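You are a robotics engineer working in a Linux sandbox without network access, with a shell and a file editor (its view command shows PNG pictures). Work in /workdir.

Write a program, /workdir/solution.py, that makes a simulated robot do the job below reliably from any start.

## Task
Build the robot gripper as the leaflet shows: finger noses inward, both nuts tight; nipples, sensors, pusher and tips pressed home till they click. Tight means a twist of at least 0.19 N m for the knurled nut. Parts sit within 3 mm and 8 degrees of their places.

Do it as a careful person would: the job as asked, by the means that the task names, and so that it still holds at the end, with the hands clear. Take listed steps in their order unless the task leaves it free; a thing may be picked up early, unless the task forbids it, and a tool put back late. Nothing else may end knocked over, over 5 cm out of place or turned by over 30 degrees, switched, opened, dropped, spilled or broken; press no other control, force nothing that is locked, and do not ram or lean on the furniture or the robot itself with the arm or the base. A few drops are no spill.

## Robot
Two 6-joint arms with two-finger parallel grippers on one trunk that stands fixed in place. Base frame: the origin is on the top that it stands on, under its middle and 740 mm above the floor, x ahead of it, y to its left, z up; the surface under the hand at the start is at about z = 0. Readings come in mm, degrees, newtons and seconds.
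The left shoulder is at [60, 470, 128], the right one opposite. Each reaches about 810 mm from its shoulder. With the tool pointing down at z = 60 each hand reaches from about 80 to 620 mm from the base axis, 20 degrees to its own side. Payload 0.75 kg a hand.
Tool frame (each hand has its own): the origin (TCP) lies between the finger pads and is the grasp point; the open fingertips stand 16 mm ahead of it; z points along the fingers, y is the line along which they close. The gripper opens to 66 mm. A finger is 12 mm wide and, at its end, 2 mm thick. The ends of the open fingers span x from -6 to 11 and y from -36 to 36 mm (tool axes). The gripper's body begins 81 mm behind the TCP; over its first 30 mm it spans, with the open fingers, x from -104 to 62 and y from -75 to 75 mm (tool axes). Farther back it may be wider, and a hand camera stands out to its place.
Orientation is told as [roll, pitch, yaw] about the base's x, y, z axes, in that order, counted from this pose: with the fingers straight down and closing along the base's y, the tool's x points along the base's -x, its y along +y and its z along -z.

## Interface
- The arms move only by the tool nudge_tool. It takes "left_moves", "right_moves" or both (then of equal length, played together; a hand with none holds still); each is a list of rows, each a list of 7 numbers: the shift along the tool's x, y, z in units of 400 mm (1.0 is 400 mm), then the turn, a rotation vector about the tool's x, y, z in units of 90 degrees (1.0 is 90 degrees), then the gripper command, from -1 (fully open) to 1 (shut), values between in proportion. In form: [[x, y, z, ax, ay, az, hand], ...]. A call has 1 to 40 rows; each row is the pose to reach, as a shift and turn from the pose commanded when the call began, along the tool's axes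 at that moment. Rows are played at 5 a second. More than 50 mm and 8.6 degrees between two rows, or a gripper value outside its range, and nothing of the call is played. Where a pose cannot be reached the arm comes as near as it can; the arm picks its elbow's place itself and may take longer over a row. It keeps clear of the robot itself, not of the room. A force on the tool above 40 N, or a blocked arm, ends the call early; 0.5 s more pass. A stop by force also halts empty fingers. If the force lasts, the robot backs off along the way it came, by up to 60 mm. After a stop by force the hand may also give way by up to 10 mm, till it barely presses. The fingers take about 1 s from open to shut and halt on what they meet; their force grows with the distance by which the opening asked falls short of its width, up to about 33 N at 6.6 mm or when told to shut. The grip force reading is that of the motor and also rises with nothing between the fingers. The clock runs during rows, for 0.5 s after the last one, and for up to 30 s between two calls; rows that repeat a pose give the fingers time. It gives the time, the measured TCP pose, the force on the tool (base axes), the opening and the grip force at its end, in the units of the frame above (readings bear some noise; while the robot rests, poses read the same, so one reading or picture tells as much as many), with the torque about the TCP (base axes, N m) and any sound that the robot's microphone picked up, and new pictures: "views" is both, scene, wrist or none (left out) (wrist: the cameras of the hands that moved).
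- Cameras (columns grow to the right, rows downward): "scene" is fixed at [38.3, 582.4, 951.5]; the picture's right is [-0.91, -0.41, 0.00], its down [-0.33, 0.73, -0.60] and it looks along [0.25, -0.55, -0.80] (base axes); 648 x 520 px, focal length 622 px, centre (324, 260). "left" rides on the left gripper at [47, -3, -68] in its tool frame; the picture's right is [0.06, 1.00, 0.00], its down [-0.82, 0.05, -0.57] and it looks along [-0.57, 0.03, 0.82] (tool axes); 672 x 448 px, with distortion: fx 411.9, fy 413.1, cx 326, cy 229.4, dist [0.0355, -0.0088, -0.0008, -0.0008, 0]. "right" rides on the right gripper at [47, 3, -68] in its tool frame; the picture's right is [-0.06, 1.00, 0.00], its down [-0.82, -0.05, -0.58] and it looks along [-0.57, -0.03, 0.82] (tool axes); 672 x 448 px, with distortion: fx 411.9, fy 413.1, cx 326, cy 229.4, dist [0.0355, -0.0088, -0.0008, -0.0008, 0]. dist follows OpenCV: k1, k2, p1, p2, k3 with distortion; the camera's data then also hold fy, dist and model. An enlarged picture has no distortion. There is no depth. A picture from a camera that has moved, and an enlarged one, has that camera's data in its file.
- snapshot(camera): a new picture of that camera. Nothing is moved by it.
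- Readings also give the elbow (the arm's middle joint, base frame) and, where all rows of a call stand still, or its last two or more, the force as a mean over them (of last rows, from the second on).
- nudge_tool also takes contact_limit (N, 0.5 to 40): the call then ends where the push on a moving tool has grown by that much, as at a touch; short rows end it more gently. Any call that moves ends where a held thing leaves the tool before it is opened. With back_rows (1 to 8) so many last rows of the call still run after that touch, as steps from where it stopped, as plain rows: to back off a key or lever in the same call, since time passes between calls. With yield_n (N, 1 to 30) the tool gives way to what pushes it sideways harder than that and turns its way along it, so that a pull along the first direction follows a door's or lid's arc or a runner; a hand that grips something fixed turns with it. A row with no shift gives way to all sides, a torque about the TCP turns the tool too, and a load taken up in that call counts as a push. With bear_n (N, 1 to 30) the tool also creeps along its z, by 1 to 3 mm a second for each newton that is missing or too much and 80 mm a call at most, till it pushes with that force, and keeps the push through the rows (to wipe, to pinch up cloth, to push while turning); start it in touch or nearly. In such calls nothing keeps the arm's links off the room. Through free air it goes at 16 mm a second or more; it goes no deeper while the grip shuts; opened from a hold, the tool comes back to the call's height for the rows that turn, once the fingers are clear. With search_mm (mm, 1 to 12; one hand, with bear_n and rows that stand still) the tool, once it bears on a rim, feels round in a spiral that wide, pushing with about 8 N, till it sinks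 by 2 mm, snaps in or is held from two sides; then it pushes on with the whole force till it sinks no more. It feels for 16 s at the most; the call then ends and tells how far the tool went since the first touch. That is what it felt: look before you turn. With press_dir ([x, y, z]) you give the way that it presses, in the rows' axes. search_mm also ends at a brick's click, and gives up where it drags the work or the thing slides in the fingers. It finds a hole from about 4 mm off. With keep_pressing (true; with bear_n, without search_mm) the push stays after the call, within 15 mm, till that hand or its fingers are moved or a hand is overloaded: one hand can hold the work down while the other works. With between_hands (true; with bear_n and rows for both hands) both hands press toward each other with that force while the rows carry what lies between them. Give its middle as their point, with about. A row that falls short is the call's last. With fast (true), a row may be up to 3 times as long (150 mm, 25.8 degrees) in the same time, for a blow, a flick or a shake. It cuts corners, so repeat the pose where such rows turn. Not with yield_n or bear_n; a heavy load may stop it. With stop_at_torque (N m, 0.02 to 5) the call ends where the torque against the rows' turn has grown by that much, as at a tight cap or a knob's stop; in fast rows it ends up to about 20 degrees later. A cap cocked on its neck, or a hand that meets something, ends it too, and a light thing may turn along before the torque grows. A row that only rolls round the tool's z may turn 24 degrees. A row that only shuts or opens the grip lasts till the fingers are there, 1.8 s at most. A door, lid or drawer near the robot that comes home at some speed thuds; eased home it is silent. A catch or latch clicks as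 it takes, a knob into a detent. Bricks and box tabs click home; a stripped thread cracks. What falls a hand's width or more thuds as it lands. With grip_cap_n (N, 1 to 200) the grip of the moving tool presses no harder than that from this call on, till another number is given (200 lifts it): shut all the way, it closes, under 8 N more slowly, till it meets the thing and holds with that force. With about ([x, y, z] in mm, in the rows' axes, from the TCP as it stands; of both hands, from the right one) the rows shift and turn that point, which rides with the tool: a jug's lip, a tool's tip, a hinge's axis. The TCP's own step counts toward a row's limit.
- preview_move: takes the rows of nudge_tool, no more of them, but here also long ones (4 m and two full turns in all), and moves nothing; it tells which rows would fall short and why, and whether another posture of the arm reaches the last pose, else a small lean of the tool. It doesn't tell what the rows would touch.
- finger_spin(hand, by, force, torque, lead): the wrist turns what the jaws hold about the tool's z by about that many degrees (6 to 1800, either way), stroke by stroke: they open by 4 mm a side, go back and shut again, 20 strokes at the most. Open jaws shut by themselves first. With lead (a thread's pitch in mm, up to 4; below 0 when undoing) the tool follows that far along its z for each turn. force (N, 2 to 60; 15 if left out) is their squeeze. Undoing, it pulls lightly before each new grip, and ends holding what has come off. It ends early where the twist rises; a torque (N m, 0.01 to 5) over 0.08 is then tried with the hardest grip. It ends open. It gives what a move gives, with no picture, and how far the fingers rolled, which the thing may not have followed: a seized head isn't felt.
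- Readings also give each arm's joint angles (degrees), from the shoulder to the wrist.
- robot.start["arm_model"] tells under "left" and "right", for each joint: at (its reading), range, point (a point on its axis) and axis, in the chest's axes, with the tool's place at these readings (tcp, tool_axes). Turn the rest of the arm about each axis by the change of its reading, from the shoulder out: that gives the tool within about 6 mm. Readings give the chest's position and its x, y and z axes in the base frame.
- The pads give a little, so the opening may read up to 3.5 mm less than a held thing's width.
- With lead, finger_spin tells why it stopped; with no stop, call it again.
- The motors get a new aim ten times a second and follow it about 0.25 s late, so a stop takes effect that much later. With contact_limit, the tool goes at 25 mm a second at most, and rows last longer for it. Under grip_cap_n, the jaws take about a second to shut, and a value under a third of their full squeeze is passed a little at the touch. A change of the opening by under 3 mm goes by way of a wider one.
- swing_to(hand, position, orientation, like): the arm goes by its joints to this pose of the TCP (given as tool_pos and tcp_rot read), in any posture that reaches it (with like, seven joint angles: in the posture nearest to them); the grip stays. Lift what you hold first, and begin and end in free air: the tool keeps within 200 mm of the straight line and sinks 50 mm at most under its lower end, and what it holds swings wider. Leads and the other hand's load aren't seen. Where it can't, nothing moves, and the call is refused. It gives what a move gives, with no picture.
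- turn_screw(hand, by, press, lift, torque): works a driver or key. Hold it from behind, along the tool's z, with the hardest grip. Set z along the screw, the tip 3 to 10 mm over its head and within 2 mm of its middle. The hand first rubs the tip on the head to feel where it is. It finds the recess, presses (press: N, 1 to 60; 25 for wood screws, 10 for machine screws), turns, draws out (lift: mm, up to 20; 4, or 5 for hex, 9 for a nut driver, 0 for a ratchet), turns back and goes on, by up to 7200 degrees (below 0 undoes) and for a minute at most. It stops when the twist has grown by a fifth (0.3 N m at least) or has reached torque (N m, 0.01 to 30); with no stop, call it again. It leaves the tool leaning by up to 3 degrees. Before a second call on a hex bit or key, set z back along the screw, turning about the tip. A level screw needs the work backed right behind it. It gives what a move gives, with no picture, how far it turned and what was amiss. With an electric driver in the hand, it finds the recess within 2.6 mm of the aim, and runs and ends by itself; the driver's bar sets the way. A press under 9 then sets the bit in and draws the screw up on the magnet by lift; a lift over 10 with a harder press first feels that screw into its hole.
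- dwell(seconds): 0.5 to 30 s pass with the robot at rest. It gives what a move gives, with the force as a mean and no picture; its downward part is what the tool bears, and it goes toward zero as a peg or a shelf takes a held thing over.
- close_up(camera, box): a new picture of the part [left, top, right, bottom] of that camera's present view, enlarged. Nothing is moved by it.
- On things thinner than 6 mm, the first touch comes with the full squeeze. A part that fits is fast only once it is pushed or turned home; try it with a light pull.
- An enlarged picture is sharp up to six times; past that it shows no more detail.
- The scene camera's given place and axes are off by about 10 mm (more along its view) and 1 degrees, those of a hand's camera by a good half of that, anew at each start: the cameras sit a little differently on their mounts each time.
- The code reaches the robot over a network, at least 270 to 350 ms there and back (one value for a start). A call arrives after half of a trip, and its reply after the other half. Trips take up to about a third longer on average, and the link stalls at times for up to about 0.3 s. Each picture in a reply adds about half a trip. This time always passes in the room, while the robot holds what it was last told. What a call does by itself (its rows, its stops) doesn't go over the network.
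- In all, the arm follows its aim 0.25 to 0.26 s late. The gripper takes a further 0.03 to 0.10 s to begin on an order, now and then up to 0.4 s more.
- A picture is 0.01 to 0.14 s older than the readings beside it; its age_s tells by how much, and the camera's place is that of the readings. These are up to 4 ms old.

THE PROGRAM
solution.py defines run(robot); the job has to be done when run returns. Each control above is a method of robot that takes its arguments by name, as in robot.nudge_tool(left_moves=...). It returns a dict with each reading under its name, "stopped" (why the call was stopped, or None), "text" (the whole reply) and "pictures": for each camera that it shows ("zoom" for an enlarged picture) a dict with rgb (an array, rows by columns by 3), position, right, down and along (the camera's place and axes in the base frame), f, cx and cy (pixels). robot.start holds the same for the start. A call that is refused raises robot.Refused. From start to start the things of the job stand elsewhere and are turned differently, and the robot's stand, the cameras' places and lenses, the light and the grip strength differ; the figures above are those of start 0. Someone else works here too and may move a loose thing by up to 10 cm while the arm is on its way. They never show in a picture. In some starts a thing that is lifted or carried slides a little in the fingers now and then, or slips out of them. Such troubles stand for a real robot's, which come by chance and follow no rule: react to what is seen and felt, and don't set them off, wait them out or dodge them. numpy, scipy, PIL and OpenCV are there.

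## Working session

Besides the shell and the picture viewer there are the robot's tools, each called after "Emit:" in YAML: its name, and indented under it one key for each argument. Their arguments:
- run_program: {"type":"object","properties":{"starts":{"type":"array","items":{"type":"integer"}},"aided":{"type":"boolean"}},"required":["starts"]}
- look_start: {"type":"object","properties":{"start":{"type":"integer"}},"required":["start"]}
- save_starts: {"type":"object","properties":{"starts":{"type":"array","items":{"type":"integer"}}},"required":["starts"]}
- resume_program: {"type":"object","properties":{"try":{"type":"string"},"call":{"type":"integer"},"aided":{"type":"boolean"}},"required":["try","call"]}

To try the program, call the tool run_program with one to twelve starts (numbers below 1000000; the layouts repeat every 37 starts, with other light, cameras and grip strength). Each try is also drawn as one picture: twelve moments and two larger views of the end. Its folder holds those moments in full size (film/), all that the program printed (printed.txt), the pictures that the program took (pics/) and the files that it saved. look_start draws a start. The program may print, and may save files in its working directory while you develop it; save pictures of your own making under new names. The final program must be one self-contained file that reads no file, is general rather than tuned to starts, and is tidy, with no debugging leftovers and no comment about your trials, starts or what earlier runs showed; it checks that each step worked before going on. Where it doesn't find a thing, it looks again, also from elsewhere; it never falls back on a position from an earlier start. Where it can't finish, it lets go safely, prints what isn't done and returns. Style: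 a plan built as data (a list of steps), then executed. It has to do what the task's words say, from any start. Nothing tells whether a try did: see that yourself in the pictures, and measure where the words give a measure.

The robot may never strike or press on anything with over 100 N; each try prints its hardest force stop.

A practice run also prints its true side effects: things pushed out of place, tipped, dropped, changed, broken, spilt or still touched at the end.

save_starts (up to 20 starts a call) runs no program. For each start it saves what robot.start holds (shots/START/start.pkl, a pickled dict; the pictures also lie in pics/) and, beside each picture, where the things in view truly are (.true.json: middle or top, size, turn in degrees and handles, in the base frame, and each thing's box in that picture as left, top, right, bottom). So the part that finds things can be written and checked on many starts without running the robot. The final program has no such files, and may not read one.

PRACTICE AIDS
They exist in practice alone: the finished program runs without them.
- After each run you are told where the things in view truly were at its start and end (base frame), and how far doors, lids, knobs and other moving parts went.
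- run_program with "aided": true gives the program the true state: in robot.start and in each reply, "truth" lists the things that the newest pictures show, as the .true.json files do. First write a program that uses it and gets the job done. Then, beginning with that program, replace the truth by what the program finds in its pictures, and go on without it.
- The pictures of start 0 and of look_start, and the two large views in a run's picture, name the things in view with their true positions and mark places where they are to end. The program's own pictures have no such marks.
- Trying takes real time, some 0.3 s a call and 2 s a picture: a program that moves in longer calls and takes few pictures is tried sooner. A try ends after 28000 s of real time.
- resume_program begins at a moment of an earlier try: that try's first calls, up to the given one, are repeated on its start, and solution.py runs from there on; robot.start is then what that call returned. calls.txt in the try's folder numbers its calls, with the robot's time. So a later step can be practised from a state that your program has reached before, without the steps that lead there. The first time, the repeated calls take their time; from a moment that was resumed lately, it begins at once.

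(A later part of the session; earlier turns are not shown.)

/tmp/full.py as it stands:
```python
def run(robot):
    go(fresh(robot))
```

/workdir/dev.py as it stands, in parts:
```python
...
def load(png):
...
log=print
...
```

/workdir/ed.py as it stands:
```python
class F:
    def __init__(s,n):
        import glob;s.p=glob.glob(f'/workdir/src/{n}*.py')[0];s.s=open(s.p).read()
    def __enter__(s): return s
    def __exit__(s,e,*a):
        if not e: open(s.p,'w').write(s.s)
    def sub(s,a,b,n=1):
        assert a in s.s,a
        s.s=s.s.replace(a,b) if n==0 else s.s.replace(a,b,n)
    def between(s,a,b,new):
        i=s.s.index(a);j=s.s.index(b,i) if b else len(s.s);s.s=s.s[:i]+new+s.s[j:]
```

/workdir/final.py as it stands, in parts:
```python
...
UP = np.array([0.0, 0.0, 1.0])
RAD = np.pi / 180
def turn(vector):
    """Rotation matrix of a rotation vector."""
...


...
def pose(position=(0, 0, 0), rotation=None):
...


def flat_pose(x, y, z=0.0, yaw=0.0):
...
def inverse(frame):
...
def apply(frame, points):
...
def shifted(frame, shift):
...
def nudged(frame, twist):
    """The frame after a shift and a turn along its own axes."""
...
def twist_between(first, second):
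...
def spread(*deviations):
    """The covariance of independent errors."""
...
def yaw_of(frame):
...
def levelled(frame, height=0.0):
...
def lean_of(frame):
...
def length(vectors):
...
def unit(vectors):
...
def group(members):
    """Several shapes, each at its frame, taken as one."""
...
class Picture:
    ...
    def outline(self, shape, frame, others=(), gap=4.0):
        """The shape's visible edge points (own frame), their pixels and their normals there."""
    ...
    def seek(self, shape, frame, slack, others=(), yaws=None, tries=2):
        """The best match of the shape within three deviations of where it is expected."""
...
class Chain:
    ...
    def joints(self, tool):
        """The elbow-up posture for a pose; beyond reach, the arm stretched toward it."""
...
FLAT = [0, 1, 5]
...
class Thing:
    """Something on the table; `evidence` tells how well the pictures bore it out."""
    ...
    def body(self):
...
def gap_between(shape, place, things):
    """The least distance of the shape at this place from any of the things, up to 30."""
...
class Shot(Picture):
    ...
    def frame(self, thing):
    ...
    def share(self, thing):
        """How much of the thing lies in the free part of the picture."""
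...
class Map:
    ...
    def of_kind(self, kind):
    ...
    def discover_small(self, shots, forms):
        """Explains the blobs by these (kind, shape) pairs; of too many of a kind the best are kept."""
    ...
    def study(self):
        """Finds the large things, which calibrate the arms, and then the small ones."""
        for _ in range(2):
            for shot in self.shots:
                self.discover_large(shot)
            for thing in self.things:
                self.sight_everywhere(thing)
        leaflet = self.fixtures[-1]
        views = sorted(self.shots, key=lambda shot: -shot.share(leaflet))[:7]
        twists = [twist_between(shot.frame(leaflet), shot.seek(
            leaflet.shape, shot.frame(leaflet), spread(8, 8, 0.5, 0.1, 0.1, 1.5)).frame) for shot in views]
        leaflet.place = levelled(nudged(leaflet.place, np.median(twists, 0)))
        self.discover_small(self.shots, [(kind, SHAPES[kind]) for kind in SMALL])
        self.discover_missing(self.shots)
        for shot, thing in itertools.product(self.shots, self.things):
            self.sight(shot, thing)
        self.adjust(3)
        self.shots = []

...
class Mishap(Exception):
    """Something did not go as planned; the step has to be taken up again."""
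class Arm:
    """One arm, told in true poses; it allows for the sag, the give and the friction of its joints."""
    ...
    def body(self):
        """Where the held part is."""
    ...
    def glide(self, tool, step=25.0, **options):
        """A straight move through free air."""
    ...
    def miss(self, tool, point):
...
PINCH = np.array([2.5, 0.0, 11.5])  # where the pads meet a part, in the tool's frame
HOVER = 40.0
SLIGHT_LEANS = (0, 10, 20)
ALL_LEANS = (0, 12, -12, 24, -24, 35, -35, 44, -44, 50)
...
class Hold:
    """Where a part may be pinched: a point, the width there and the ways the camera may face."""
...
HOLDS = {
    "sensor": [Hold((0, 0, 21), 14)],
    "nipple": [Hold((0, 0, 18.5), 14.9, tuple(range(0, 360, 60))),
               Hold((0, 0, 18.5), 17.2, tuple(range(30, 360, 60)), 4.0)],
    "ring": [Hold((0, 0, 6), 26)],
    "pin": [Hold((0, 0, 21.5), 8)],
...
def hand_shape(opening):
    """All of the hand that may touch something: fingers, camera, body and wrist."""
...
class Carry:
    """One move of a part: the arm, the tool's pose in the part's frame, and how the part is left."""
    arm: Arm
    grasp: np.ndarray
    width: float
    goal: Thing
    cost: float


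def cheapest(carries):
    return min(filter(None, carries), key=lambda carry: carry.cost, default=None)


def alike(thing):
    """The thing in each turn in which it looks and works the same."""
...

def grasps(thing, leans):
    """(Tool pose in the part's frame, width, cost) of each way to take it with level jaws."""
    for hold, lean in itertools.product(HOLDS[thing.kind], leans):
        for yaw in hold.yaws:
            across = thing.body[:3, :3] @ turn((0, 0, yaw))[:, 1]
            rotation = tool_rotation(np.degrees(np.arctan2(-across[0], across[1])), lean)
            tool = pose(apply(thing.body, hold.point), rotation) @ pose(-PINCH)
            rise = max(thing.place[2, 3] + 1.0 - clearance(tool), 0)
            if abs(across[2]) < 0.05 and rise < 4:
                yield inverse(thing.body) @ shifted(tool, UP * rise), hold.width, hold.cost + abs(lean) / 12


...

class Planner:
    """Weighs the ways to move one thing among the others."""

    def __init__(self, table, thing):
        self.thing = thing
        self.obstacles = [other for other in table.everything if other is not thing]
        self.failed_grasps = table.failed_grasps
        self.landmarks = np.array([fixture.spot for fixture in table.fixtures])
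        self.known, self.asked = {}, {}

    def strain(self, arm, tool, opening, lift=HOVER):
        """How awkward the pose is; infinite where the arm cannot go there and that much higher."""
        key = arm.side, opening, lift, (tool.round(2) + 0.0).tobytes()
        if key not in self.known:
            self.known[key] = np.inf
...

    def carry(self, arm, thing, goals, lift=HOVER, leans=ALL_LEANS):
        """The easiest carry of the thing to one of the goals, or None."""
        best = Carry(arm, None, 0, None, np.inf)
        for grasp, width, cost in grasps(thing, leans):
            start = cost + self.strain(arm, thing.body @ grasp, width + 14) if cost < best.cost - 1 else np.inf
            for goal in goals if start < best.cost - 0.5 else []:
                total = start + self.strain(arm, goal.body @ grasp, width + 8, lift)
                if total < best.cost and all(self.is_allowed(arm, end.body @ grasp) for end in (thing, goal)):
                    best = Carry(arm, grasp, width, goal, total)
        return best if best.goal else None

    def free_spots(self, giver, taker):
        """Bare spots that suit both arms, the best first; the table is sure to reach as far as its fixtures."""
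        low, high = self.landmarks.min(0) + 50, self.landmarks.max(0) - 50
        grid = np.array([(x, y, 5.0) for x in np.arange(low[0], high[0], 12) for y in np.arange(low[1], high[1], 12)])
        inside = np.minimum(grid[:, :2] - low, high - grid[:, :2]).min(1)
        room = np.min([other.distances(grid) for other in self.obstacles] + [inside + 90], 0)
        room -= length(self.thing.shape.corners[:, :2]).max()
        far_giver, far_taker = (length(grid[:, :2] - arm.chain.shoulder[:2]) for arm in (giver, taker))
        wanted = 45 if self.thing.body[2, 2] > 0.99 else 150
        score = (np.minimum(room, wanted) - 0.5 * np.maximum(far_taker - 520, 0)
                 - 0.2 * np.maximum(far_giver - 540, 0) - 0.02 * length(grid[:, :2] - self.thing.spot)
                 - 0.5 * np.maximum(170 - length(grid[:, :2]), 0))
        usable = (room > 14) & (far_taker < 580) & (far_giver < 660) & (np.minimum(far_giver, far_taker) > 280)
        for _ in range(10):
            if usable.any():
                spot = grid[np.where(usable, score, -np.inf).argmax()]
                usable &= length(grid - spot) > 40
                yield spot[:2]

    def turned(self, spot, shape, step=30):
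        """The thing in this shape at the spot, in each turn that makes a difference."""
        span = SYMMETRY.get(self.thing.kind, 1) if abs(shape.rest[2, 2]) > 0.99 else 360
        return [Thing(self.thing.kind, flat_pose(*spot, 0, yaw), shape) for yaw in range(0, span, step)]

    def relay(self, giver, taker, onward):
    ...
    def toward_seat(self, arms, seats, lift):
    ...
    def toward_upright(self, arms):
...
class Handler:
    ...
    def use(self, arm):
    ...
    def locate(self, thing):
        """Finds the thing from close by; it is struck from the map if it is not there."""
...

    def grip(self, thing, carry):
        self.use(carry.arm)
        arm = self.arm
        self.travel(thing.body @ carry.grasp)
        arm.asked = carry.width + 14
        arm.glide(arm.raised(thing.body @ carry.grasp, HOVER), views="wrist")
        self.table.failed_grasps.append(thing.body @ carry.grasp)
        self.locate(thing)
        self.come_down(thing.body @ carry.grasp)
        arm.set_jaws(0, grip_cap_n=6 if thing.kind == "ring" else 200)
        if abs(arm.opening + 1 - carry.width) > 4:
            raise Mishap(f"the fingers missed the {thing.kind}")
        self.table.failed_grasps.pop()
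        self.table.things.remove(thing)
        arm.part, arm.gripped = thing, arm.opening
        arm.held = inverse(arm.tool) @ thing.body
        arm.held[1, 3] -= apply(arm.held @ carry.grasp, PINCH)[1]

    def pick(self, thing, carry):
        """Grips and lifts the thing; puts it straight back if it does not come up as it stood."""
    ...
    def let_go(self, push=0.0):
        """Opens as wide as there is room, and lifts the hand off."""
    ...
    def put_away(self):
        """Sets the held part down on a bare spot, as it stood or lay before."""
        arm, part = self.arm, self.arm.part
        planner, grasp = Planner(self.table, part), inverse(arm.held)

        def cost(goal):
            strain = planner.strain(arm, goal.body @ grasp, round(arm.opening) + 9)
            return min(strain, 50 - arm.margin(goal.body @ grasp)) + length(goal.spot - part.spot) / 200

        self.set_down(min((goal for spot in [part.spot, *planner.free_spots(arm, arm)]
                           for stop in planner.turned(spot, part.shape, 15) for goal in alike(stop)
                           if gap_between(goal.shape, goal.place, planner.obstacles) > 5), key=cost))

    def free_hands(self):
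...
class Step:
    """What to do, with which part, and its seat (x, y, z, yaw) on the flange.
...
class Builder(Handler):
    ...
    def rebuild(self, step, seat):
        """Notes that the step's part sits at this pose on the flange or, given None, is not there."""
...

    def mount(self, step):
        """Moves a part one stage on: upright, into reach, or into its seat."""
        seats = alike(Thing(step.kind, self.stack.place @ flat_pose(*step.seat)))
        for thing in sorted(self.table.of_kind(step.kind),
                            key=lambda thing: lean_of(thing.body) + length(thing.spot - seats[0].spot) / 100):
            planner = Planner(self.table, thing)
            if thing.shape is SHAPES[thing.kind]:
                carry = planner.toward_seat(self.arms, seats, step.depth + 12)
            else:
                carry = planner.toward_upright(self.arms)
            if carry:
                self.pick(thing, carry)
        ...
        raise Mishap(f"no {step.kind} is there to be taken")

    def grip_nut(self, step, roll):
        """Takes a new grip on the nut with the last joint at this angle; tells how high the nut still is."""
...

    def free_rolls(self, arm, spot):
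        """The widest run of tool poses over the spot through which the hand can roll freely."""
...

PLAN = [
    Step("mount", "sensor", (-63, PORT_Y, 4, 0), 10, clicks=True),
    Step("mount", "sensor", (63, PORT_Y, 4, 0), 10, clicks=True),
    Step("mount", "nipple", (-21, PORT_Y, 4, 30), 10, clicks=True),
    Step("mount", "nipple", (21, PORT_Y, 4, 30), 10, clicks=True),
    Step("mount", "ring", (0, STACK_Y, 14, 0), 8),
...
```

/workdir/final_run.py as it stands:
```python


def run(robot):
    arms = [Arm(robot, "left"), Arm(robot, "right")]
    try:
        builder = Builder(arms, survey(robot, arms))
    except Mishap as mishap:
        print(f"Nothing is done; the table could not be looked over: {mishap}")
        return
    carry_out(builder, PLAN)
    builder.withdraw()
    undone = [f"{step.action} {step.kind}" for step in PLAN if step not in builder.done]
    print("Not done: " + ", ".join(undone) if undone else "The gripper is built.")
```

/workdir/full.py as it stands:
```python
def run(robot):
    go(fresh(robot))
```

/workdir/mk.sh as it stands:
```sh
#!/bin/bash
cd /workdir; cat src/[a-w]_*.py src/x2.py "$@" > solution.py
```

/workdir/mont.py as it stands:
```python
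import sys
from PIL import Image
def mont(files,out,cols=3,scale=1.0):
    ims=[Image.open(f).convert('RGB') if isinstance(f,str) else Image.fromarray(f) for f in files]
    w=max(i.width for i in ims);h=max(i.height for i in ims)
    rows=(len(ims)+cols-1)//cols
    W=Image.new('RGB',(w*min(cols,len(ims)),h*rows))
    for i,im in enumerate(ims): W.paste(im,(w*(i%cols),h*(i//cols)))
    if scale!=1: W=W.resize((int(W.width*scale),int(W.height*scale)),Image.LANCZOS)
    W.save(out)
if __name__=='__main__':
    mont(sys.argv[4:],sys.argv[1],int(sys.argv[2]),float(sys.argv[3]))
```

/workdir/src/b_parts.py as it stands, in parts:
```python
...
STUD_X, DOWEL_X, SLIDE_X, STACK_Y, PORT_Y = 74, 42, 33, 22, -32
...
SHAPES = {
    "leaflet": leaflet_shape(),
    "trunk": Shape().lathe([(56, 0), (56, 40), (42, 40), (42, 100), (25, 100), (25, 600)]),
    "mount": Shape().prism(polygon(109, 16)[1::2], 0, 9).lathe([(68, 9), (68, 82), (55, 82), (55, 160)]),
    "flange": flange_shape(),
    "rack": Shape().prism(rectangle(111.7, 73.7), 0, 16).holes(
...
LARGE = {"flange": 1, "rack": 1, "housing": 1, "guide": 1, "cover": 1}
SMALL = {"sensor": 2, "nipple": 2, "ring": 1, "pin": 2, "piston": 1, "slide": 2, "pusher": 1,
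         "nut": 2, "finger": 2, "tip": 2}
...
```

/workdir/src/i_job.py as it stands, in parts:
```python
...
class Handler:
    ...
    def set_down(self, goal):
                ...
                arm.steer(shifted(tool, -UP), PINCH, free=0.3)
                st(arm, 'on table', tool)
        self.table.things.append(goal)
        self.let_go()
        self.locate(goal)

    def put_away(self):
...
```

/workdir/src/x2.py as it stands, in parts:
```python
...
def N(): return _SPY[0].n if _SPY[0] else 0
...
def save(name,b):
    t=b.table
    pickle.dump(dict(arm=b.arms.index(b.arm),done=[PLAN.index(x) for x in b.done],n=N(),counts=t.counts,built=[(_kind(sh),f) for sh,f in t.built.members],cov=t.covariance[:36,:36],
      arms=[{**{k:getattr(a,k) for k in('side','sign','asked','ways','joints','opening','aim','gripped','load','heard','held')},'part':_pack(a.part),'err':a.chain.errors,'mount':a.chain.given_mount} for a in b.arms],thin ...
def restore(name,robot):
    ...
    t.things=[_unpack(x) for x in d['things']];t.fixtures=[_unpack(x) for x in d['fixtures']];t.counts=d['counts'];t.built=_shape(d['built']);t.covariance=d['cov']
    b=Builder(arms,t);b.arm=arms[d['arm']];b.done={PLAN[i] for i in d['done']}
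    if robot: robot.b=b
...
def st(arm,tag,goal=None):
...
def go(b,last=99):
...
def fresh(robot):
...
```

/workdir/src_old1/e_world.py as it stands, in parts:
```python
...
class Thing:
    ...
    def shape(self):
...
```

```bash
cd /workdir && cat > q.py <<'E'
import glob,re,numpy as np
Z=[]
for f in sorted(glob.glob('runs/0[345]*/log.txt')):
    L=open(f).read().split('\n')
    for a,b in zip(L,L[1:]):
        if 'on table' in a and 'on table' not in b:
            z=float(re.search(r'miss \[(.*?)\]',a).group(1).split()[2]);Z.append(z)
            if z>1.5 or z<-4: print(f,a)
print(len(Z),np.percentile(Z,[0,5,50,95,99,100]))
E
python3 q.py
cp -r src src_old4
cat > q.py <<'E'
from ed import F
with F('e_') as f:
    f.between('''        leaflet = self.fixtures[-1]
        views = sorted''','''        self.discover_small(self.shots, [(kind''','''            self.refine_leaflet()
''')
    f.s=f.s.rstrip('\n')+'''

    def refine_leaflet(self):
        leaflet = self.fixtures[-1]
        views = sorted(self.shots, key=lambda shot: -shot.share(leaflet))[:7]
        twists = [twist_between(shot.frame(leaflet), shot.seek(
            leaflet.shape, shot.frame(leaflet), spread(8, 8, 0.5, 0.1, 0.1, 1.5)).frame) for shot in views]
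        leaflet.place = levelled(nudged(leaflet.place, np.median(twists, 0)))
'''
with F('h_') as f:
    f.sub('''SLIGHT_LEANS =''','''EASY_REACH = 555.0  # how far from its shoulder a hand can work upright
SLIGHT_LEANS =''')
    f.sub('''    goal: Thing
    cost: float

''','''    goal: Thing
    cost: float

    def claims(self, thing):
        """The room that this carry of the thing needs."""
        hand = hand_shape(self.width + 14)
        return [self.goal] + [Thing("hand", end.body @ self.grasp, hand) for end in (thing, self.goal)]

''')
    f.sub('''def grasps(thing, leans):''','''def grasps(thing, holds, leans):''')
    f.sub('itertools.product(HOLDS[thing.kind], leans)','itertools.product(holds, leans)')
    f.sub('''class Planner:
    """Weighs the ways to move one thing among the others."""

    def __init__(self, table, thing):
        self.thing = thing
        self.obstacles = [other for other in table.everything if other is not thing]
''','''def dragged(thing, point, shift):
    """The thing after it has been drawn over the table by one of its points."""
    place, step = thing.place, shift / 10
    for _ in range(10):
        lever = place[:3, :3] @ point * (1, 1, 0)
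        yaw = np.cross(lever, step)[2] / (lever @ lever + (thing.shape.radius / 2) ** 2) / RAD
        place = shifted(place @ flat_pose(*point, yaw) @ pose(-point), step)
    return replace(thing, place=place)


class Planner:
    """Weighs the ways to move one thing among the others."""

    def __init__(self, table, thing, ignored=(), claims=()):
        self.thing = thing
        self.obstacles = [other for other in (*table.everything, *claims) if other not in (thing, *ignored)]
''')
    f.sub('lift=HOVER, leans=ALL_LEANS):','lift=HOVER, leans=ALL_LEANS, holds=None):')
    f.sub('in grasps(thing, leans):','in grasps(thing, holds or HOLDS[thing.kind], leans):')
    f.sub('''        room -= length(self.thing.shape.corners[:, :2]).max()
''','''        outline = self.thing.shape.corners[:, :2]
''')
    f.sub('''        wanted = 45 if self.thing.body[2, 2] > 0.99 else 150
''','''        wanted = length(outline).max() + (45 if self.thing.body[2, 2] > 0.99 else 150)
''')
    f.sub('''        usable = (room > 14) & (far_taker < 580) & (far_giver < 660) & (np.minimum(far_giver, far_taker) > 280)
''','''        usable = (far_taker < 580) & (far_giver < 660) & (np.minimum(far_giver, far_taker) > 280)
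        usable &= room > outline.max(0).min() + 14
''')
    f.sub('''        """The thing in this shape at the spot, in each turn that makes a difference."""''','''        """The thing in this shape at the spot, in each turn that makes a difference and has room."""''')
    f.sub('''        return [Thing(self.thing.kind, flat_pose(*spot, 0, yaw), shape) for yaw in range(0, span, step)]
''','''        stops = [Thing(self.thing.kind, flat_pose(*spot, 0, yaw), shape) for yaw in range(0, span, step)]
        return [stop for stop in stops if gap_between(shape, stop.place, self.obstacles) > room]
''')
    f.sub('def turned(self, spot, shape, step=30):','def turned(self, spot, shape, step=30, room=14):')
    f.s=f.s.rstrip('\n')+'''

    def aside(self, arms):
        """The easiest carry to a bare spot."""
        return cheapest(self.carry(arm, self.thing, alike(stop)) for arm in arms
                        for spot in list(self.free_spots(arm, arm))[:3] for stop in self.turned(spot, self.thing.shape))

    def toward_reach(self, arms, stud):
        """The least drag of the thing by its stud that brings this stud into easy reach."""
        found = []
        for arm, slant in itertools.product(arms, range(-45, 46, 15)):
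            way = (arm.chain.shoulder - apply(self.thing.place, stud)) * (1, 1, 0)
            shift = turn((0, 0, slant)) @ unit(way) * (length(way) - EASY_REACH + 10) / np.cos(slant * RAD)
            goal = dragged(self.thing, stud, shift)
            twist = twist_between(self.thing.place, goal.place)
            upset = max(length(twist[:3]) / 50, length(twist[3:]) / 30)
            if upset < 1.5 and gap_between(goal.shape, goal.place, self.obstacles) > 12:
                carry = self.carry(arm, self.thing, [goal], holds=[Hold(tuple(stud), 5.8)])
                found.append(carry and replace(carry, cost=carry.cost + 20 * upset))
        return cheapest(found)
'''
with F('i_') as f:
    f.sub('''    def grip(self, thing, carry):
        self.use(carry.arm)''','''    def pinch(self, thing, carry):
        self.use(carry.arm)''')
    f.sub('''        self.table.failed_grasps.pop()
        self.table.things.remove(thing)
''','''        self.table.failed_grasps.pop()

    def grip(self, thing, carry):
        self.pinch(thing, carry)
        arm = self.arm
        self.table.things.remove(thing)
''')
    f.sub('''                st(arm, 'on table', tool)
''','''                st(arm, 'on table', tool)
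        if arm.miss(tool, PINCH)[2] < -6:
            self.table.things.append(replace(goal, kind="obstacle"))
            raise Mishap(f"something lies where the {goal.kind} was to stand")
''')
    f.sub('''                           for stop in planner.turned(spot, part.shape, 15) for goal in alike(stop)
                           if gap_between(goal.shape, goal.place, planner.obstacles) > 5), key=cost))
''','''                           for stop in planner.turned(spot, part.shape, 15, 5) for goal in alike(stop)), key=cost))

    def make_room(self, thing, plan):
        """Moves a loose part aside that keeps plan(planner) from finding a carry; tells whether it did."""
        loose = [other for other in self.table.things if other.kind in HOLDS and other is not thing]
        carry = plan(Planner(self.table, thing, ignored=loose))
        claims = carry.claims(thing) if carry else []
        gaps = {other: gap_between(other.shape, other.place, claims) for other in loose}
        for other in sorted(loose, key=gaps.get):
            aside = gaps[other] < 20 and Planner(self.table, other, claims=claims).aside(self.arms)
            if aside:
                log('##', N(), 'ASIDE', other.kind, other.spot.round(), aside.arm.side, aside.goal.spot)
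                self.pick(other, aside)
                self.set_down(aside.goal)
                return True
        return False
''')
    f.between('''    def mount(self, step):''','''    def grip_nut(''','''    def draw_in(self, step):
        """Drags the flange by the stud at this seat, if no hand could turn a nut there."""
        stack, stud = self.stack, np.array(step.seat[:3], float)

        def plan(planner):
            return planner.toward_reach(self.arms, stud)

        far = min(length((apply(stack.place, stud) - arm.chain.shoulder)[:2]) for arm in self.arms) > EASY_REACH
        carry = far and plan(Planner(self.table, stack))
        if carry:
            log('##', N(), 'DRAG', carry.arm.side, twist_between(stack.place, carry.goal.place), carry.cost, 'lean', round(180 - lean_of(stack.body @ carry.grasp)))
            self.pinch(stack, carry)
            start = self.arm.tool
            self.arm.glide(carry.goal.place @ carry.grasp, 5)
            st(self.arm, 'dragged', carry.goal.place @ carry.grasp)
            stack.place = dragged(stack, stud, -self.arm.miss(start, PINCH) * (1, 1, 0)).place
            self.let_go()
            self.locate(stack)
        elif not (far and self.make_room(stack, plan)):
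            self.done.add(step)

    def mount(self, step):
        """Moves a part one stage on: upright, into reach, or into its seat."""
        seats = alike(Thing(step.kind, self.stack.place @ flat_pose(*step.seat)))
        things = sorted(self.table.of_kind(step.kind),
                        key=lambda thing: lean_of(thing.body) + length(thing.spot - seats[0].spot) / 100)

        def plan(planner):
            if planner.thing.shape is SHAPES[step.kind]:
                return planner.toward_seat(self.arms, seats, step.depth + 12)
            return planner.toward_upright(self.arms)

        for thing in things:
            carry = plan(Planner(self.table, thing))
            if carry:
                log('##', N(), step.kind, round(lean_of(thing.body)), thing.spot.round(), carry.arm.side, 'direct' if carry.goal in seats else carry.goal.spot, 'cost', round(carry.cost, 1), 'lean', round(180 - lean_of(thing.body @ carry.grasp)), 'joints', carry.arm.chain.joints(thing.body @ carry.grasp).round(), carry.arm.chain.joints(carry.goal.body @ carry.grasp).round())
                self.pick(thing, carry)
                return self.insert(step, carry.goal) if carry.goal in seats else self.set_down(carry.goal)
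        if not any(self.make_room(thing, plan) for thing in things):
            raise Mishap(f"no {step.kind} is there to be taken")

''')
    f.sub('''PLAN = [
''','''PLAN = [
    Step("draw_in", "flange", (-STUD_X, STACK_Y, 25, 0)),
    Step("draw_in", "flange", (STUD_X, STACK_Y, 25, 0)),
''')
with F('x2') as f:
    f.sub("pickle.dump(dict(arm=","pickle.dump(dict(v=2,arm=")
    f.sub("b.done={PLAN[i] for i in d['done']}","b.done={PLAN[i] for i in (d['done'] if 'v' in d or not d['done'] else [0,1]+[i+2 for i in d['done']])}")
E
python3 q.py
cat > simjob.py <<'E'
from dev import *
import dev,time
def held_off(s,t):
    hand=apply(t,(0,0,-50))[:2]
    return length(hand)<100 or length(hand-s.chain.shoulder[:2])<148
Arm.is_held_off=held_off
dev.log=lambda *a:0
class Sim(Builder):
    def pick(s,t,c): s.table.things.remove(t);s.trail.append((t.kind,c.arm.side[0],round(c.cost)))
    def set_down(s,g): s.table.things.append(g if lean_of(g.body)>35 else Thing(g.kind,flat_pose(*g.spot,0,yaw_of(g.body))));s.trail[-1]+=(tuple(g.spot.round()),)
    def insert(s,step,g): s.rebuild(step,inverse(s.stack.place)@g.place);s.done.add(step)
    def pinch(s,t,c): s.trail.append(('DRAG',c.arm.side[0],round(c.cost),twist_between(t.place,c.goal.place)[FLAT].round(),round(180-lean_of(t.body@c.grasp))));t.place=c.goal.place;raise StopIteration
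    def tighten(s,step):
        spot=apply(s.stack.place,step.seat[:3])+UP*28;arm=min(s.arms,key=lambda a:length(spot-a.chain.shoulder))
        n=len(s.free_rolls(arm,spot));d=length((spot-arm.chain.shoulder)[:2])
        if n<15 or d>560: s.trail.append(('TIGHTEN',n,round(d)))
        if n<5 or d>575: raise Mishap('tighten')
        s.done.add(step)
def job(b):
    s=Sim(b.arms,b.table);s.done=b.done;s.trail=[];tries=Counter()
    while step:=next((x for x in PLAN if x not in s.done),None):
        tries[step]+=1
        if tries[step]>8: return f'LOOP {step.kind}',s
        try: getattr(s,step.action)(step)
        except StopIteration: pass
        except Mishap as m: return f'FAIL {m}',s
    return 'ok',s
if __name__=='__main__':
    F=pickle.load(open('firsts.pkl','rb'))
    for i in map(int,sys.argv[1:]):
        t=time.time();r,s=job(restore(F[i],None));print(i,r,round(time.time()-t),len(s.trail),[x for x in s.trail if x[0].isupper() or x[2]>14 or x[0] in LARGE and len(x)>3],flush=True)
E
(python3 simjob.py 24 14 &  python3 simjob.py 23 12; wait)
```

```text
runs/034_start10/log.txt 242 r on table miss [0.2 6.6 3.4] [ 1.6 -0.3 0.1] F [-1.4, 8.9, 24.1] open 45.6
runs/034_start19/log.txt 118 r on table miss [-0.7 2.7 5.8] [ 0.9 -0.9 0.3] F [-1.7, -6.0, 23.4] open 15.4
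runs/034_start19/log.txt 227 r on table miss [-0.1 3. 5. ] [ 0.8 -0.1 0. ] F [-1.2, -2.4, 15.3] open 15.4
runs/037_start2/log.txt 158 r on table miss [1.7 1.2 1.7] [0.4 0.8 0. ] F [0.2, 5.1, 8.8] open 15.6
runs/037_start2/log.txt 283 r on table miss [-0.1 0.9 1.7] [ 0.4 -0.2 -0. ] F [-0.1, -2.4, 5.5] open 10.5
runs/037_start2/log.txt 362 r on table miss [0.3 1.6 1.8] [ 0.5 -0.2 -0.1] F [1.9, 7.2, 8.6] open 13.3
runs/037_start2/log.txt 423 r on table miss [-0.4 2.6 3.5] [ 0.6 -0.2 0.2] F [-0.9, -7.9, 4.8] open 13.3
runs/037_start2/log.txt 639 r on table miss [0.6 1.3 2.1] [ 0.5 -0.1 0.1] F [-0.2, -4.8, 3.6] open 24.8
runs/037_start2/log.txt 876 r on table miss [-0.4 -0.3 1.7] [-0.1 -0.5 0.3] F [-0.7, -11.7, 6.6] open 23.3
runs/037_start3/log.txt 209 r on table miss [0.3 1. 1.9] [ 0.2 -0.4 -0.2] F [1.8, 2.9, 10.9] open 6.7
runs/037_start9/log.txt 669 r on table miss [-1.3 2.1 4.8] [0.3 0.2 0.4] F [-3.5, -10.5, 3.7] open 32.1
runs/045_start11/log.txt 231 r on table miss [ 0.3 -0.6 2. ] [-0.4 -0.5 -0.5] F [4.6, -4.9, -0.5] open 15.6
runs/045_start13/log.txt 208 r on table miss [ 1.3 -0. 3. ] [ 0.8 -0.8 -0.6] F [0.9, -1.4, 10.1] open 15.4
runs/045_start13/log.txt 877 r on table miss [1.3 0.6 3.1] [ 0.9 -0.5 -0.1] F [-2.1, 1.8, 8.9] open 23.2
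runs/045_start19/log.txt 858 r on table miss [-0.5 1.9 1.8] [ 0.6 -0.3 -0. ] F [0.7, 7.9, 10.5] open 23.0
runs/045_start8/log.txt 651 r on table miss [-0.9 2. 2.6] [ 1.2 -0.8 -0.3] F [2.1, 5.4, 10.1] open 24.9
runs/045_start8/log.txt 808 r on table miss [-1.1 1.2 2.7] [ 0.2 -0.2 0.3] F [-2.4, -3.5, 9.3] open 23.0
runs/046_start11/log.txt 661 l on table miss [ 0. -0.2 1.6] [-0.1 0.2 0.2] F [0.0, -0.8, 9.0] open 45.4
runs/050_start25/log.txt 197 l on table miss [ 3.3 -2.8 9. ] [ 0.1 -1.8 -0. ] F [-6.6, 4.4, 24.6] open 24.8
runs/050_start45/log.txt 260 r on table miss [-0.2 1.1 1.6] [-0.2 -0.5 -0.1] F [2.1, 1.8, 10.0] open 6.6
runs/050_start45/log.txt 456 r on table miss [0. 1.7 3.2] [ 0.1 -0.9 -0.1] F [-0.1, 0.0, 6.8] open 13.3
runs/050_start45/log.txt 519 r on table miss [-0.7 1.8 3.2] [ 0.3 -0.5 -0.3] F [0.3, 3.4, 11.6] open 16.8
runs/050_start45/log.txt 705 r on table miss [0.6 1.9 3.1] [ 0.8 -0.1 -0.3] F [1.6, 0.4, 9.8] open 25.0
runs/050_start45/log.txt 975 r on table miss [-2.4 2.4 1.6] [ 0.4 -0.1 0.1] F [-1.1, 1.6, 8.6] open 14.8
218 [-2.9   -1.3    0.1    2.745  4.966  9.   ]
23 ok 7 23 [('housing', 'l', 5, (170.0, -12.0)), ('guide', 'l', 6, (170.0, -12.0)), ('cover', 'l', 6, (158.0, 24.0))]
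12 ok 18 22 [('DRAG', 'l', 10, array([-18.,   2.,  12.]), 12)]
24 ok 33 25 [('DRAG', 'l', 22, array([-46.,  -3.,  25.]), 24)]
14 ok 32 32 [('DRAG', 'l', 6, array([-10.,   1.,   6.]), 12)]
```

```bash
cd /workdir && cat > t.py <<'E'
def run(robot):
    go(fresh(robot),3)
E
./mk.sh t.py
```

```text
(no output)
```

Emit:
run_program:
  starts: [24,12,61]
  aided: true

```text
start 24: the program ran to its end; ended at 195 s after 102 calls; force stops 0; side effects: none; picture: runs/052_start24/film.png
truly, at the start (base frame, mm): gripper flange middle [392.0, 6.0, 37.0], turned -11.0 degrees; dowel pin middle [137.0, -348.0, 15.0], turned 36.0 degrees; dowel pin middle [410.0, -278.0, 15.0], turned 63.0 degrees; orange cushion ring middle [369.0, -119.0, 5.0], turned -32.0 degrees; yellow housing middle [109.0, 253.0, 12.0], turned 106.0 degrees; piston middle [411.0, -197.0, 24.0], turned 84.0 degrees; blue guide plate middle [302.0, 317.0, 7.0], turned -109.0 degrees; jaw slide middle [311.0, -279.0, 18.0], turned -79.0 degrees; jaw slide middle [169.0, 71.0, 18.0], turned 106.0 degrees; black cover plate middle [417.0, 363.0, 5.0], turned -92.0 degrees; gripper finger middle [85.0, -144.0, 24.0], turned -102.0 degrees; gripper finger middle [441.0, 167.0, 24.0], turned 88.0 degrees; brass hose nipple middle [513.0, -189.0, 17.0], turned 139.0 degrees; brass hose nipple middle [362.0, -320.0, 17.0], turned -75.0 degrees; green sensor middle [365.0, 102.0, 18.0], turned -113.0 degrees; green sensor middle [218.0, 191.0, 18.0], turned 142.0 degrees
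truly, at the end (base frame, mm): gripper flange middle [354.0, 29.0, 37.0], turned 6.0 degrees; dowel pin middle [137.0, -348.0, 15.0], turned 36.0 degrees; dowel pin middle [410.0, -278.0, 15.0], turned 63.0 degrees; orange cushion ring middle [369.0, -119.0, 5.0], turned -32.0 degrees; yellow housing middle [109.0, 253.0, 12.0], turned 106.0 degrees; piston middle [411.0, -197.0, 24.0], turned 84.0 degrees; blue guide plate middle [302.0, 317.0, 7.0], turned -109.0 degrees; jaw slide middle [311.0, -279.0, 18.0], turned -79.0 degrees; jaw slide middle [169.0, 71.0, 18.0], turned 106.0 degrees; black cover plate middle [417.0, 363.0, 5.0], turned -92.0 degrees; gripper finger middle [85.0, -144.0, 24.0], turned -102.0 degrees; gripper finger middle [441.0, 167.0, 24.0], turned 88.0 degrees; brass hose nipple middle [513.0, -189.0, 17.0], turned 139.0 degrees; brass hose nipple middle [362.0, -320.0, 17.0], turned -75.0 degrees; green sensor middle [294.0, -9.0, 22.0], turned -104.0 degrees; green sensor middle [218.0, 191.0, 18.0], turned 142.0 degrees
draw_in flange: the flange is not where it was

start 12: the program ran to its end; ended at 192 s after 96 calls; force stops 0; side effects: none; picture: runs/052_start12/film.png
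truly, at the start (base frame, mm): gripper flange middle [324.0, 13.0, 37.0], turned -19.0 degrees; dowel pin middle [388.0, -175.0, 15.0], turned -51.0 degrees; dowel pin middle [403.0, -336.0, 15.0], turned -149.0 degrees; orange cushion ring middle [406.0, -259.0, 5.0], turned -138.0 degrees; yellow housing middle [119.0, 230.0, 12.0], turned -100.0 degrees; piston middle [487.0, -412.0, 24.0], turned 117.0 degrees; blue guide plate middle [379.0, 284.0, 7.0], turned -91.0 degrees; jaw slide middle [116.0, -246.0, 18.0], turned 96.0 degrees; jaw slide middle [133.0, -180.0, 18.0], turned 51.0 degrees; black cover plate middle [473.0, 282.0, 5.0], turned 107.0 degrees; gripper finger middle [322.0, -406.0, 24.0], turned 150.0 degrees; gripper finger middle [448.0, -193.0, 24.0], turned -43.0 degrees; brass hose nipple middle [506.0, -350.0, 17.0], turned 49.0 degrees; brass hose nipple middle [421.0, 135.0, 17.0], turned -6.0 degrees; green sensor middle [355.0, -181.0, 18.0], turned 88.0 degrees; green sensor middle [482.0, 88.0, 18.0], turned 48.0 degrees
truly, at the end (base frame, mm): gripper flange middle [314.0, 28.0, 37.0], turned -12.0 degrees; dowel pin middle [388.0, -175.0, 15.0], turned -51.0 degrees; dowel pin middle [403.0, -336.0, 15.0], turned -149.0 degrees; orange cushion ring middle [406.0, -259.0, 5.0], turned -138.0 degrees; yellow housing middle [119.0, 230.0, 12.0], turned -100.0 degrees; piston middle [487.0, -412.0, 24.0], turned 117.0 degrees; blue guide plate middle [379.0, 284.0, 7.0], turned -91.0 degrees; jaw slide middle [116.0, -246.0, 18.0], turned 96.0 degrees; jaw slide middle [133.0, -180.0, 18.0], turned 51.0 degrees; black cover plate middle [473.0, 282.0, 5.0], turned 107.0 degrees; gripper finger middle [322.0, -406.0, 24.0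], turned 150.0 degrees; gripper finger middle [448.0, -193.0, 24.0], turned -43.0 degrees; brass hose nipple middle [506.0, -350.0, 17.0], turned 49.0 degrees; green sensor middle [246.0, 10.0, 22.0], turned 107.0 degrees; green sensor middle [482.0, 88.0, 18.0], turned 48.0 degrees; knurled nut middle [591.0, -344.0, 9.0], turned -71.0 degrees

start 61: the program ran to its end; ended at 187 s after 95 calls; force stops 0; side effects: none; picture: runs/052_start61/film.png
truly, at the start (base frame, mm): gripper flange middle [392.0, 6.0, 37.0], turned -11.0 degrees; dowel pin middle [137.0, -348.0, 15.0], turned 36.0 degrees; dowel pin middle [410.0, -278.0, 15.0], turned 63.0 degrees; orange cushion ring middle [369.0, -119.0, 5.0], turned -32.0 degrees; yellow housing middle [109.0, 253.0, 12.0], turned 106.0 degrees; piston middle [411.0, -197.0, 24.0], turned 84.0 degrees; blue guide plate middle [302.0, 317.0, 7.0], turned -109.0 degrees; jaw slide middle [311.0, -279.0, 18.0], turned -79.0 degrees; jaw slide middle [169.0, 71.0, 18.0], turned 106.0 degrees; black cover plate middle [417.0, 363.0, 5.0], turned -92.0 degrees; gripper finger middle [85.0, -144.0, 24.0], turned -102.0 degrees; gripper finger middle [441.0, 167.0, 24.0], turned 88.0 degrees; brass hose nipple middle [513.0, -189.0, 17.0], turned 139.0 degrees; brass hose nipple middle [362.0, -320.0, 17.0], turned -75.0 degrees; green sensor middle [365.0, 102.0, 18.0], turned -113.0 degrees; green sensor middle [218.0, 191.0, 18.0], turned 142.0 degrees
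truly, at the end (base frame, mm): gripper flange middle [355.0, 29.0, 37.0], turned 6.0 degrees; dowel pin middle [137.0, -348.0, 15.0], turned 36.0 degrees; dowel pin middle [410.0, -278.0, 15.0], turned 63.0 degrees; orange cushion ring middle [369.0, -119.0, 5.0], turned -32.0 degrees; yellow housing middle [109.0, 253.0, 12.0], turned 106.0 degrees; piston middle [411.0, -197.0, 24.0], turned 84.0 degrees; blue guide plate middle [302.0, 317.0, 7.0], turned -109.0 degrees; jaw slide middle [311.0, -279.0, 18.0], turned -79.0 degrees; jaw slide middle [169.0, 71.0, 18.0], turned 106.0 degrees; black cover plate middle [417.0, 363.0, 5.0], turned -92.0 degrees; gripper finger middle [85.0, -144.0, 24.0], turned -102.0 degrees; gripper finger middle [441.0, 167.0, 24.0], turned 88.0 degrees; brass hose nipple middle [513.0, -189.0, 17.0], turned 139.0 degrees; brass hose nipple middle [362.0, -320.0, 17.0], turned -75.0 degrees; green sensor middle [296.0, -9.0, 22.0], turned -105.0 degrees; green sensor middle [218.0, 191.0, 18.0], turned 142.0 degrees
```

```bash
cd /workdir && for s in 24 12 61; do echo == $s; sed -n 2,24p runs/052_start$s/log.txt | cut -c1-190; done
```

```text
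== 24
=== STEP 0 draw_in flange try 1 call 63 t 49.4
TRUE flange [ 74. -22. -25.1] 0 0.0 flange [392.0, 6.0, 37.0] -11.0
=== STEP 1 draw_in flange try 1 call 63 t 49.4
## 63 DRAG left [-46.32 -3.41 0. 0. 0. 24.85] 22.28744325423005 lean 24
65 TRUTH odd pin [ 410. -278. 15.] yaw 63.0 tilt 0
65 TRUTH odd slide [ 311. -279. 18.] yaw -79.0 tilt 0
65 TRUTH odd nipple [ 362. -320. 17.] yaw -75.0 tilt 0
65 seen flange 0.88 0.86 290 [ 0.35 0.52 -0.51 -0.01 0.04 0.14]
67 l at part miss [-0.8 0.2 -1.6] [-0. 0. 0.2] F [2.1, -1.8, 1.8] open 19.3
68 l shut miss [-1.2 0.1 -1.9] [ 0. -0. 0.2] F [0.0, 2.4, 3.1] open 5.2
69 l dragged miss [11.7 8.8 -1.3] [ 0.5 -0.1 1.2] F [11.9, -11.0, -6.3] open 5.2
71 l open pos [405.2 51.4 34.8] F [1.4, -2.5, -2.3] open 22.3
72 TRUTH odd flange [353. 29. 37.] yaw 6.0 tilt 0
72 seen flange 0.58 0.45 219 [-0.91 9.89 -0.28 0.01 0.02 -7.87]
!! 72 the flange is not where it was [394.96 43.68 79.7 ] 141.2
=== STEP 1 draw_in flange try 2 call 72 t 141.2
81 looked round [] [('flange', array([349., 29.]), 0), ('flange', array([349., 29.]), 0)]
TRUE flange [-74. -22. -25.1] 0 0.0 flange [353.0, 29.0, 37.0] 6.0
=== STEP 2 mount sensor try 1 call 81 t 155.2
## 81 sensor 0 [361. 102.] left direct cost 2.7 lean 0 joints [-51. 31. 84. 0. 66. 27.] [-64. 42. 63. 0. 75. 5.]
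83 seen sensor 0.7 0.64 143 [-0.2 -0.31 -0.08 0.03 -0.01 0.11]
85 l at part miss [-0.9 0.3 -1.5] [ 0.4 0.2 -0.1] F [-2.6, 3.0, 2.1] open 28.1
86 l shut miss [-0.8 0.3 -1.7] [ 0.4 0.2 -0.1] F [-3.1, 3.2, 3.2] open 12.6
== 12
=== STEP 0 draw_in flange try 1 call 63 t 52.5
TRUE flange [ 74. -22. -25.1] 0 0.0 flange [324.0, 13.0, 37.0] -19.0
=== STEP 1 draw_in flange try 1 call 63 t 52.5
## 63 DRAG left [-18.06 1.58 0. 0. 0. 11.57] 10.230925028069722 lean 12
65 seen flange 0.88 0.84 289 [-0.4 -0.24 -0.29 0.07 0.07 0.02]
67 l at part miss [-1.7 -0.6 -0. ] [-0.1 0. 0.2] F [0.6, -0.7, 2.2] open 19.7
68 l shut miss [ 0.3 0.3 -0.5] [-0.1 -0.2 0.4] F [4.0, -3.5, 5.0] open 5.4
69 l dragged miss [ 7.2 1.7 -0.2] [-0.4 -0.6 0. ] F [12.9, -12.0, -4.8] open 5.4
71 l open pos [388.4 32.7 36.4] F [5.9, -6.5, -1.7] open 22.4
72 TRUTH odd flange [314. 28. 37.] yaw -12.0 tilt 0
72 seen flange 0.85 0.78 447 [-0.68 6.01 0.07 0.01 0.06 -4.96]
=== STEP 1 draw_in flange try 2 call 72 t 146.2
TRUE flange [-74. -22. -25.1] 0 0.0 flange [314.0, 28.0, 37.0] -12.0
=== STEP 2 mount sensor try 1 call 72 t 146.2
## 72 sensor 0 [ 355. -181.] right direct cost 2.6 lean 0 joints [ 44. 20. 101. 0. 58. 2.] [69. 38. 70. 0. 72. 6.]
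76 seen sensor 0.72 0.67 141 [ 0.01 -1.09 -0.14 0. 0.02 0.66]
78 r at part miss [-0.3 0.8 0.4] [-0.2 -0.3 0.2] F [1.1, 0.4, 2.1] open 28.1
79 r shut miss [-0.3 0.6 0. ] [-0.3 -0.4 0.2] F [1.1, -0.7, 4.9] open 12.4
80 held 0.81 119 [-0.09 -0.4 -0.09 -0.64 -0.55 0. ]
83 held 0.82 119 [-0.07 -0.05 0.05 -0.05 0.01 0. ]
83 stack 0.9 0.87 387 [ 1.03 0.35 -0.23 -0. -0.15 -0.08]
84 held 0.83 119 [ 0.02 0.02 -0.05 0.01 0.01 0. ]
84 stack 0.76 0.71 343 [-0.01 -0.23 -0.24 0.02 -0.07 -0.02]
== 61
=== STEP 0 draw_in flange try 1 call 63 t 50.4
TRUE flange [ 74. -22. -25.1] 0 0.0 flange [392.0, 6.0, 37.0] -11.0
=== STEP 1 draw_in flange try 1 call 63 t 50.4
## 63 DRAG left [-46.21 -3.42 0. 0. 0. 24.75] 22.24584760732295 lean 24
65 TRUTH odd pin [ 137. -348. 15.] yaw 36.0 tilt 0
65 TRUTH odd slide [ 311. -279. 18.] yaw -79.0 tilt 0
65 TRUTH odd nipple [ 362. -320. 17.] yaw -75.0 tilt 0
65 seen flange 0.83 0.79 358 [-0.35 -0.27 -0.88 -0.01 0.2 -0.14]
67 l at part miss [-0.5 -0.9 -0. ] [ 0.3 -0.4 -0. ] F [1.3, -0.5, 3.0] open 19.6
68 l shut miss [-0.3 0.1 -1.1] [ 0.5 -0.4 -0. ] F [1.6, -0.7, 4.6] open 5.4
69 l dragged miss [13.3 8.5 -0.4] [ 0.1 -1. 1.3] F [11.3, -9.3, -4.8] open 5.4
71 l open pos [408.4 52.7 35.2] F [0.7, -1.6, -2.7] open 22.4
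72 TRUTH odd flange [355. 29. 37.] yaw 6.0 tilt 0
72 seen flange 0.94 0.92 235 [-1.74 12.77 0.33 -0.02 -0. -9.86]
=== STEP 1 draw_in flange try 2 call 72 t 143.4
TRUE flange [-74. -22. -25.1] 0 0.0 flange [355.0, 29.0, 37.0] 6.0
=== STEP 2 mount sensor try 1 call 72 t 143.4
## 72 sensor 0 [361. 102.] left direct cost 2.7 lean 0 joints [-51. 31. 84. 0. 66. 25.] [-64. 42. 63. 0. 75. 5.]
75 seen sensor 0.7 0.68 140 [-0.51 -0.54 -0.16 0.01 -0.01 -0.21]
77 l at part miss [ 0.4 -0.3 -0.3] [ 0.3 -0.4 -0. ] F [0.1, -0.7, 2.4] open 28.4
78 l shut miss [ 0.2 -0.2 -1.7] [ 0.4 -0.4 -0. ] F [0.9, 0.0, 3.5] open 12.7
79 held 0.68 113 [-0. 0.06 -0.13 0.03 0.06 -0. ]
82 held 0.71 114 [ 0. 0.01 0.02 0.03 -0.03 0. ]
```

```bash
cd /workdir && cat > q.py <<'E'
from ed import F
with F('h_') as f:
    f.sub('(thing.shape.radius / 2) ** 2','0.6 * thing.shape.radius ** 2')
    f.sub('max(length(twist[:3]) / 50, length(twist[3:]) / 30)','max(length(twist[:3]) / 40, length(twist[3:]) / 27)')
E
python3 q.py
cat > synth.py <<'E'
from simjob import *
F=pickle.load(open('firsts.pkl','rb'))
B=[restore(F[i],None) for i in F]
pool={}
for b in B:
    for t in b.table.things+b.table.fixtures[-1:]: pool.setdefault(t.kind if t.kind not in SMALL else 'small',[]).append(t)
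def make(seed):
    rng=np.random.default_rng(seed)
    while True:
        b=restore(F[int(rng.integers(27))],None);T=b.table;T.things=[]
        l=pool['leaflet'][rng.integers(27)];T.fixtures[-1].place=l.place@flat_pose(*rng.normal(0,(8,30)),0,0)
        ok=True
        for kind,n in {**LARGE,**SMALL}.items():
            P=pool.get(kind,pool['small'])
            for _ in range(n):
                for k in range(200):
                    p=P[rng.integers(len(P))];t=Thing(kind,flat_pose(*(p.spot+rng.normal(0,15,2)),0,yaw_of(p.place) if kind=='rack' else rng.uniform(-180,180)))
                    if gap_between(t.shape,t.place,T.everything)>14: T.things.append(t);break
                else: ok=False
        if ok: return b
if __name__=='__main__':
    for seed in range(int(sys.argv[1]),int(sys.argv[2])):
        b=make(seed);fl=b.stack.spot.round(),round(yaw_of(b.stack.place));t=time.time();r,s=job(b)
        print(seed,r,*fl,round(time.time()-t),len(s.trail),[x for x in s.trail if x[0].isupper() or x[2]>14],flush=True)
E
python3 simjob.py 24 ; (timeout 520 python3 synth.py 0 30 > /tmp/s1.txt 2>&1 & timeout 520 python3 synth.py 100 130 > /tmp/s2.txt 2>&1; wait); cut -c1-200 /tmp/s1.txt /tmp/s2.txt
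```

```text
24 ok 40 26 [('DRAG', 'l', 26, array([-41.,  17.,  19.]), 24)]
0 ok [328. 106.] 38 23 29 []
1 ok [301.  30.] 118 12 21 []
2 ok [278. 111.] -112 30 27 []
3 ok [335. -89.] -8 27 26 []
4 ok [322.  98.] 109 41 29 []
5 ok [290.  16.] -33 7 20 []
6 ok [254.  12.] 63 10 20 []
7 ok [281.   9.] -178 16 21 []
8 ok [238.  11.] -22 6 20 []
9 ok [323.  -7.] 130 21 21 []
10 ok [357. 147.] 68 24 31 []
11 ok [305.  76.] -155 26 25 []
12 ok [ 226. -103.] 61 9 21 []
13 ok [275. 171.] 41 28 33 []
14 ok [337. 142.] 94 28 32 []
15 ok [207. -93.] 79 4 20 []
16 ok [360. 131.] 109 30 32 []
17 ok [333. 111.] 40 20 29 []
18 ok [373. 137.] 52 27 34 []
19 ok [ 352. -107.] 101 16 25 []
20 ok [356. 144.] -144 28 34 []
21 ok [342. 111.] -28 28 32 []
22 ok [264.  26.] 127 16 22 []
23 ok [261. 128.] -107 32 30 []
100 ok [290. 106.] 104 28 28 []
101 ok [320.  19.] 133 17 23 []
102 ok [234.  63.] 141 21 22 []
103 ok [ 333. -117.] -22 14 24 []
104 ok [202. -84.] 85 16 22 []
105 ok [269.  30.] 138 13 21 []
106 ok [364. 128.] -64 24 31 []
107 ok [220.  59.] -30 15 21 []
108 ok [359. 158.] -8 21 29 []
109 ok [213. -79.] -125 22 21 []
110 ok [286.  -0.] -155 13 21 []
111 ok [345. 159.] 107 31 31 []
112 ok [347. 144.] 118 25 31 [('cover', 'l', 17, (338.0, 408.0))]
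113 ok [339.  50.] -1 31 29 []
114 ok [322.  93.] -23 24 31 []
115 ok [361. 132.] 45 19 30 []
116 ok [361. 139.] -72 18 30 []
117 ok [284.  16.] 71 8 20 []
118 ok [293.  20.] 62 7 21 []
119 ok [244.  39.] 23 18 22 []
120 ok [295.   3.] 52 11 21 []
121 ok [369. 107.] -20 35 33 []
122 ok [274. -20.] 98 16 21 []
123 ok [364. 160.] 152 26 35 []
124 ok [348. 110.] -116 28 30 []
```

```bash
cd /workdir && ./mk.sh full.py && python3 fin.py; rm -rf runs/03[0-6]_*/calls.pkl runs/0[12]*/calls.pkl
```

```text
lines 2153 unused []
undefined set()
long []
```

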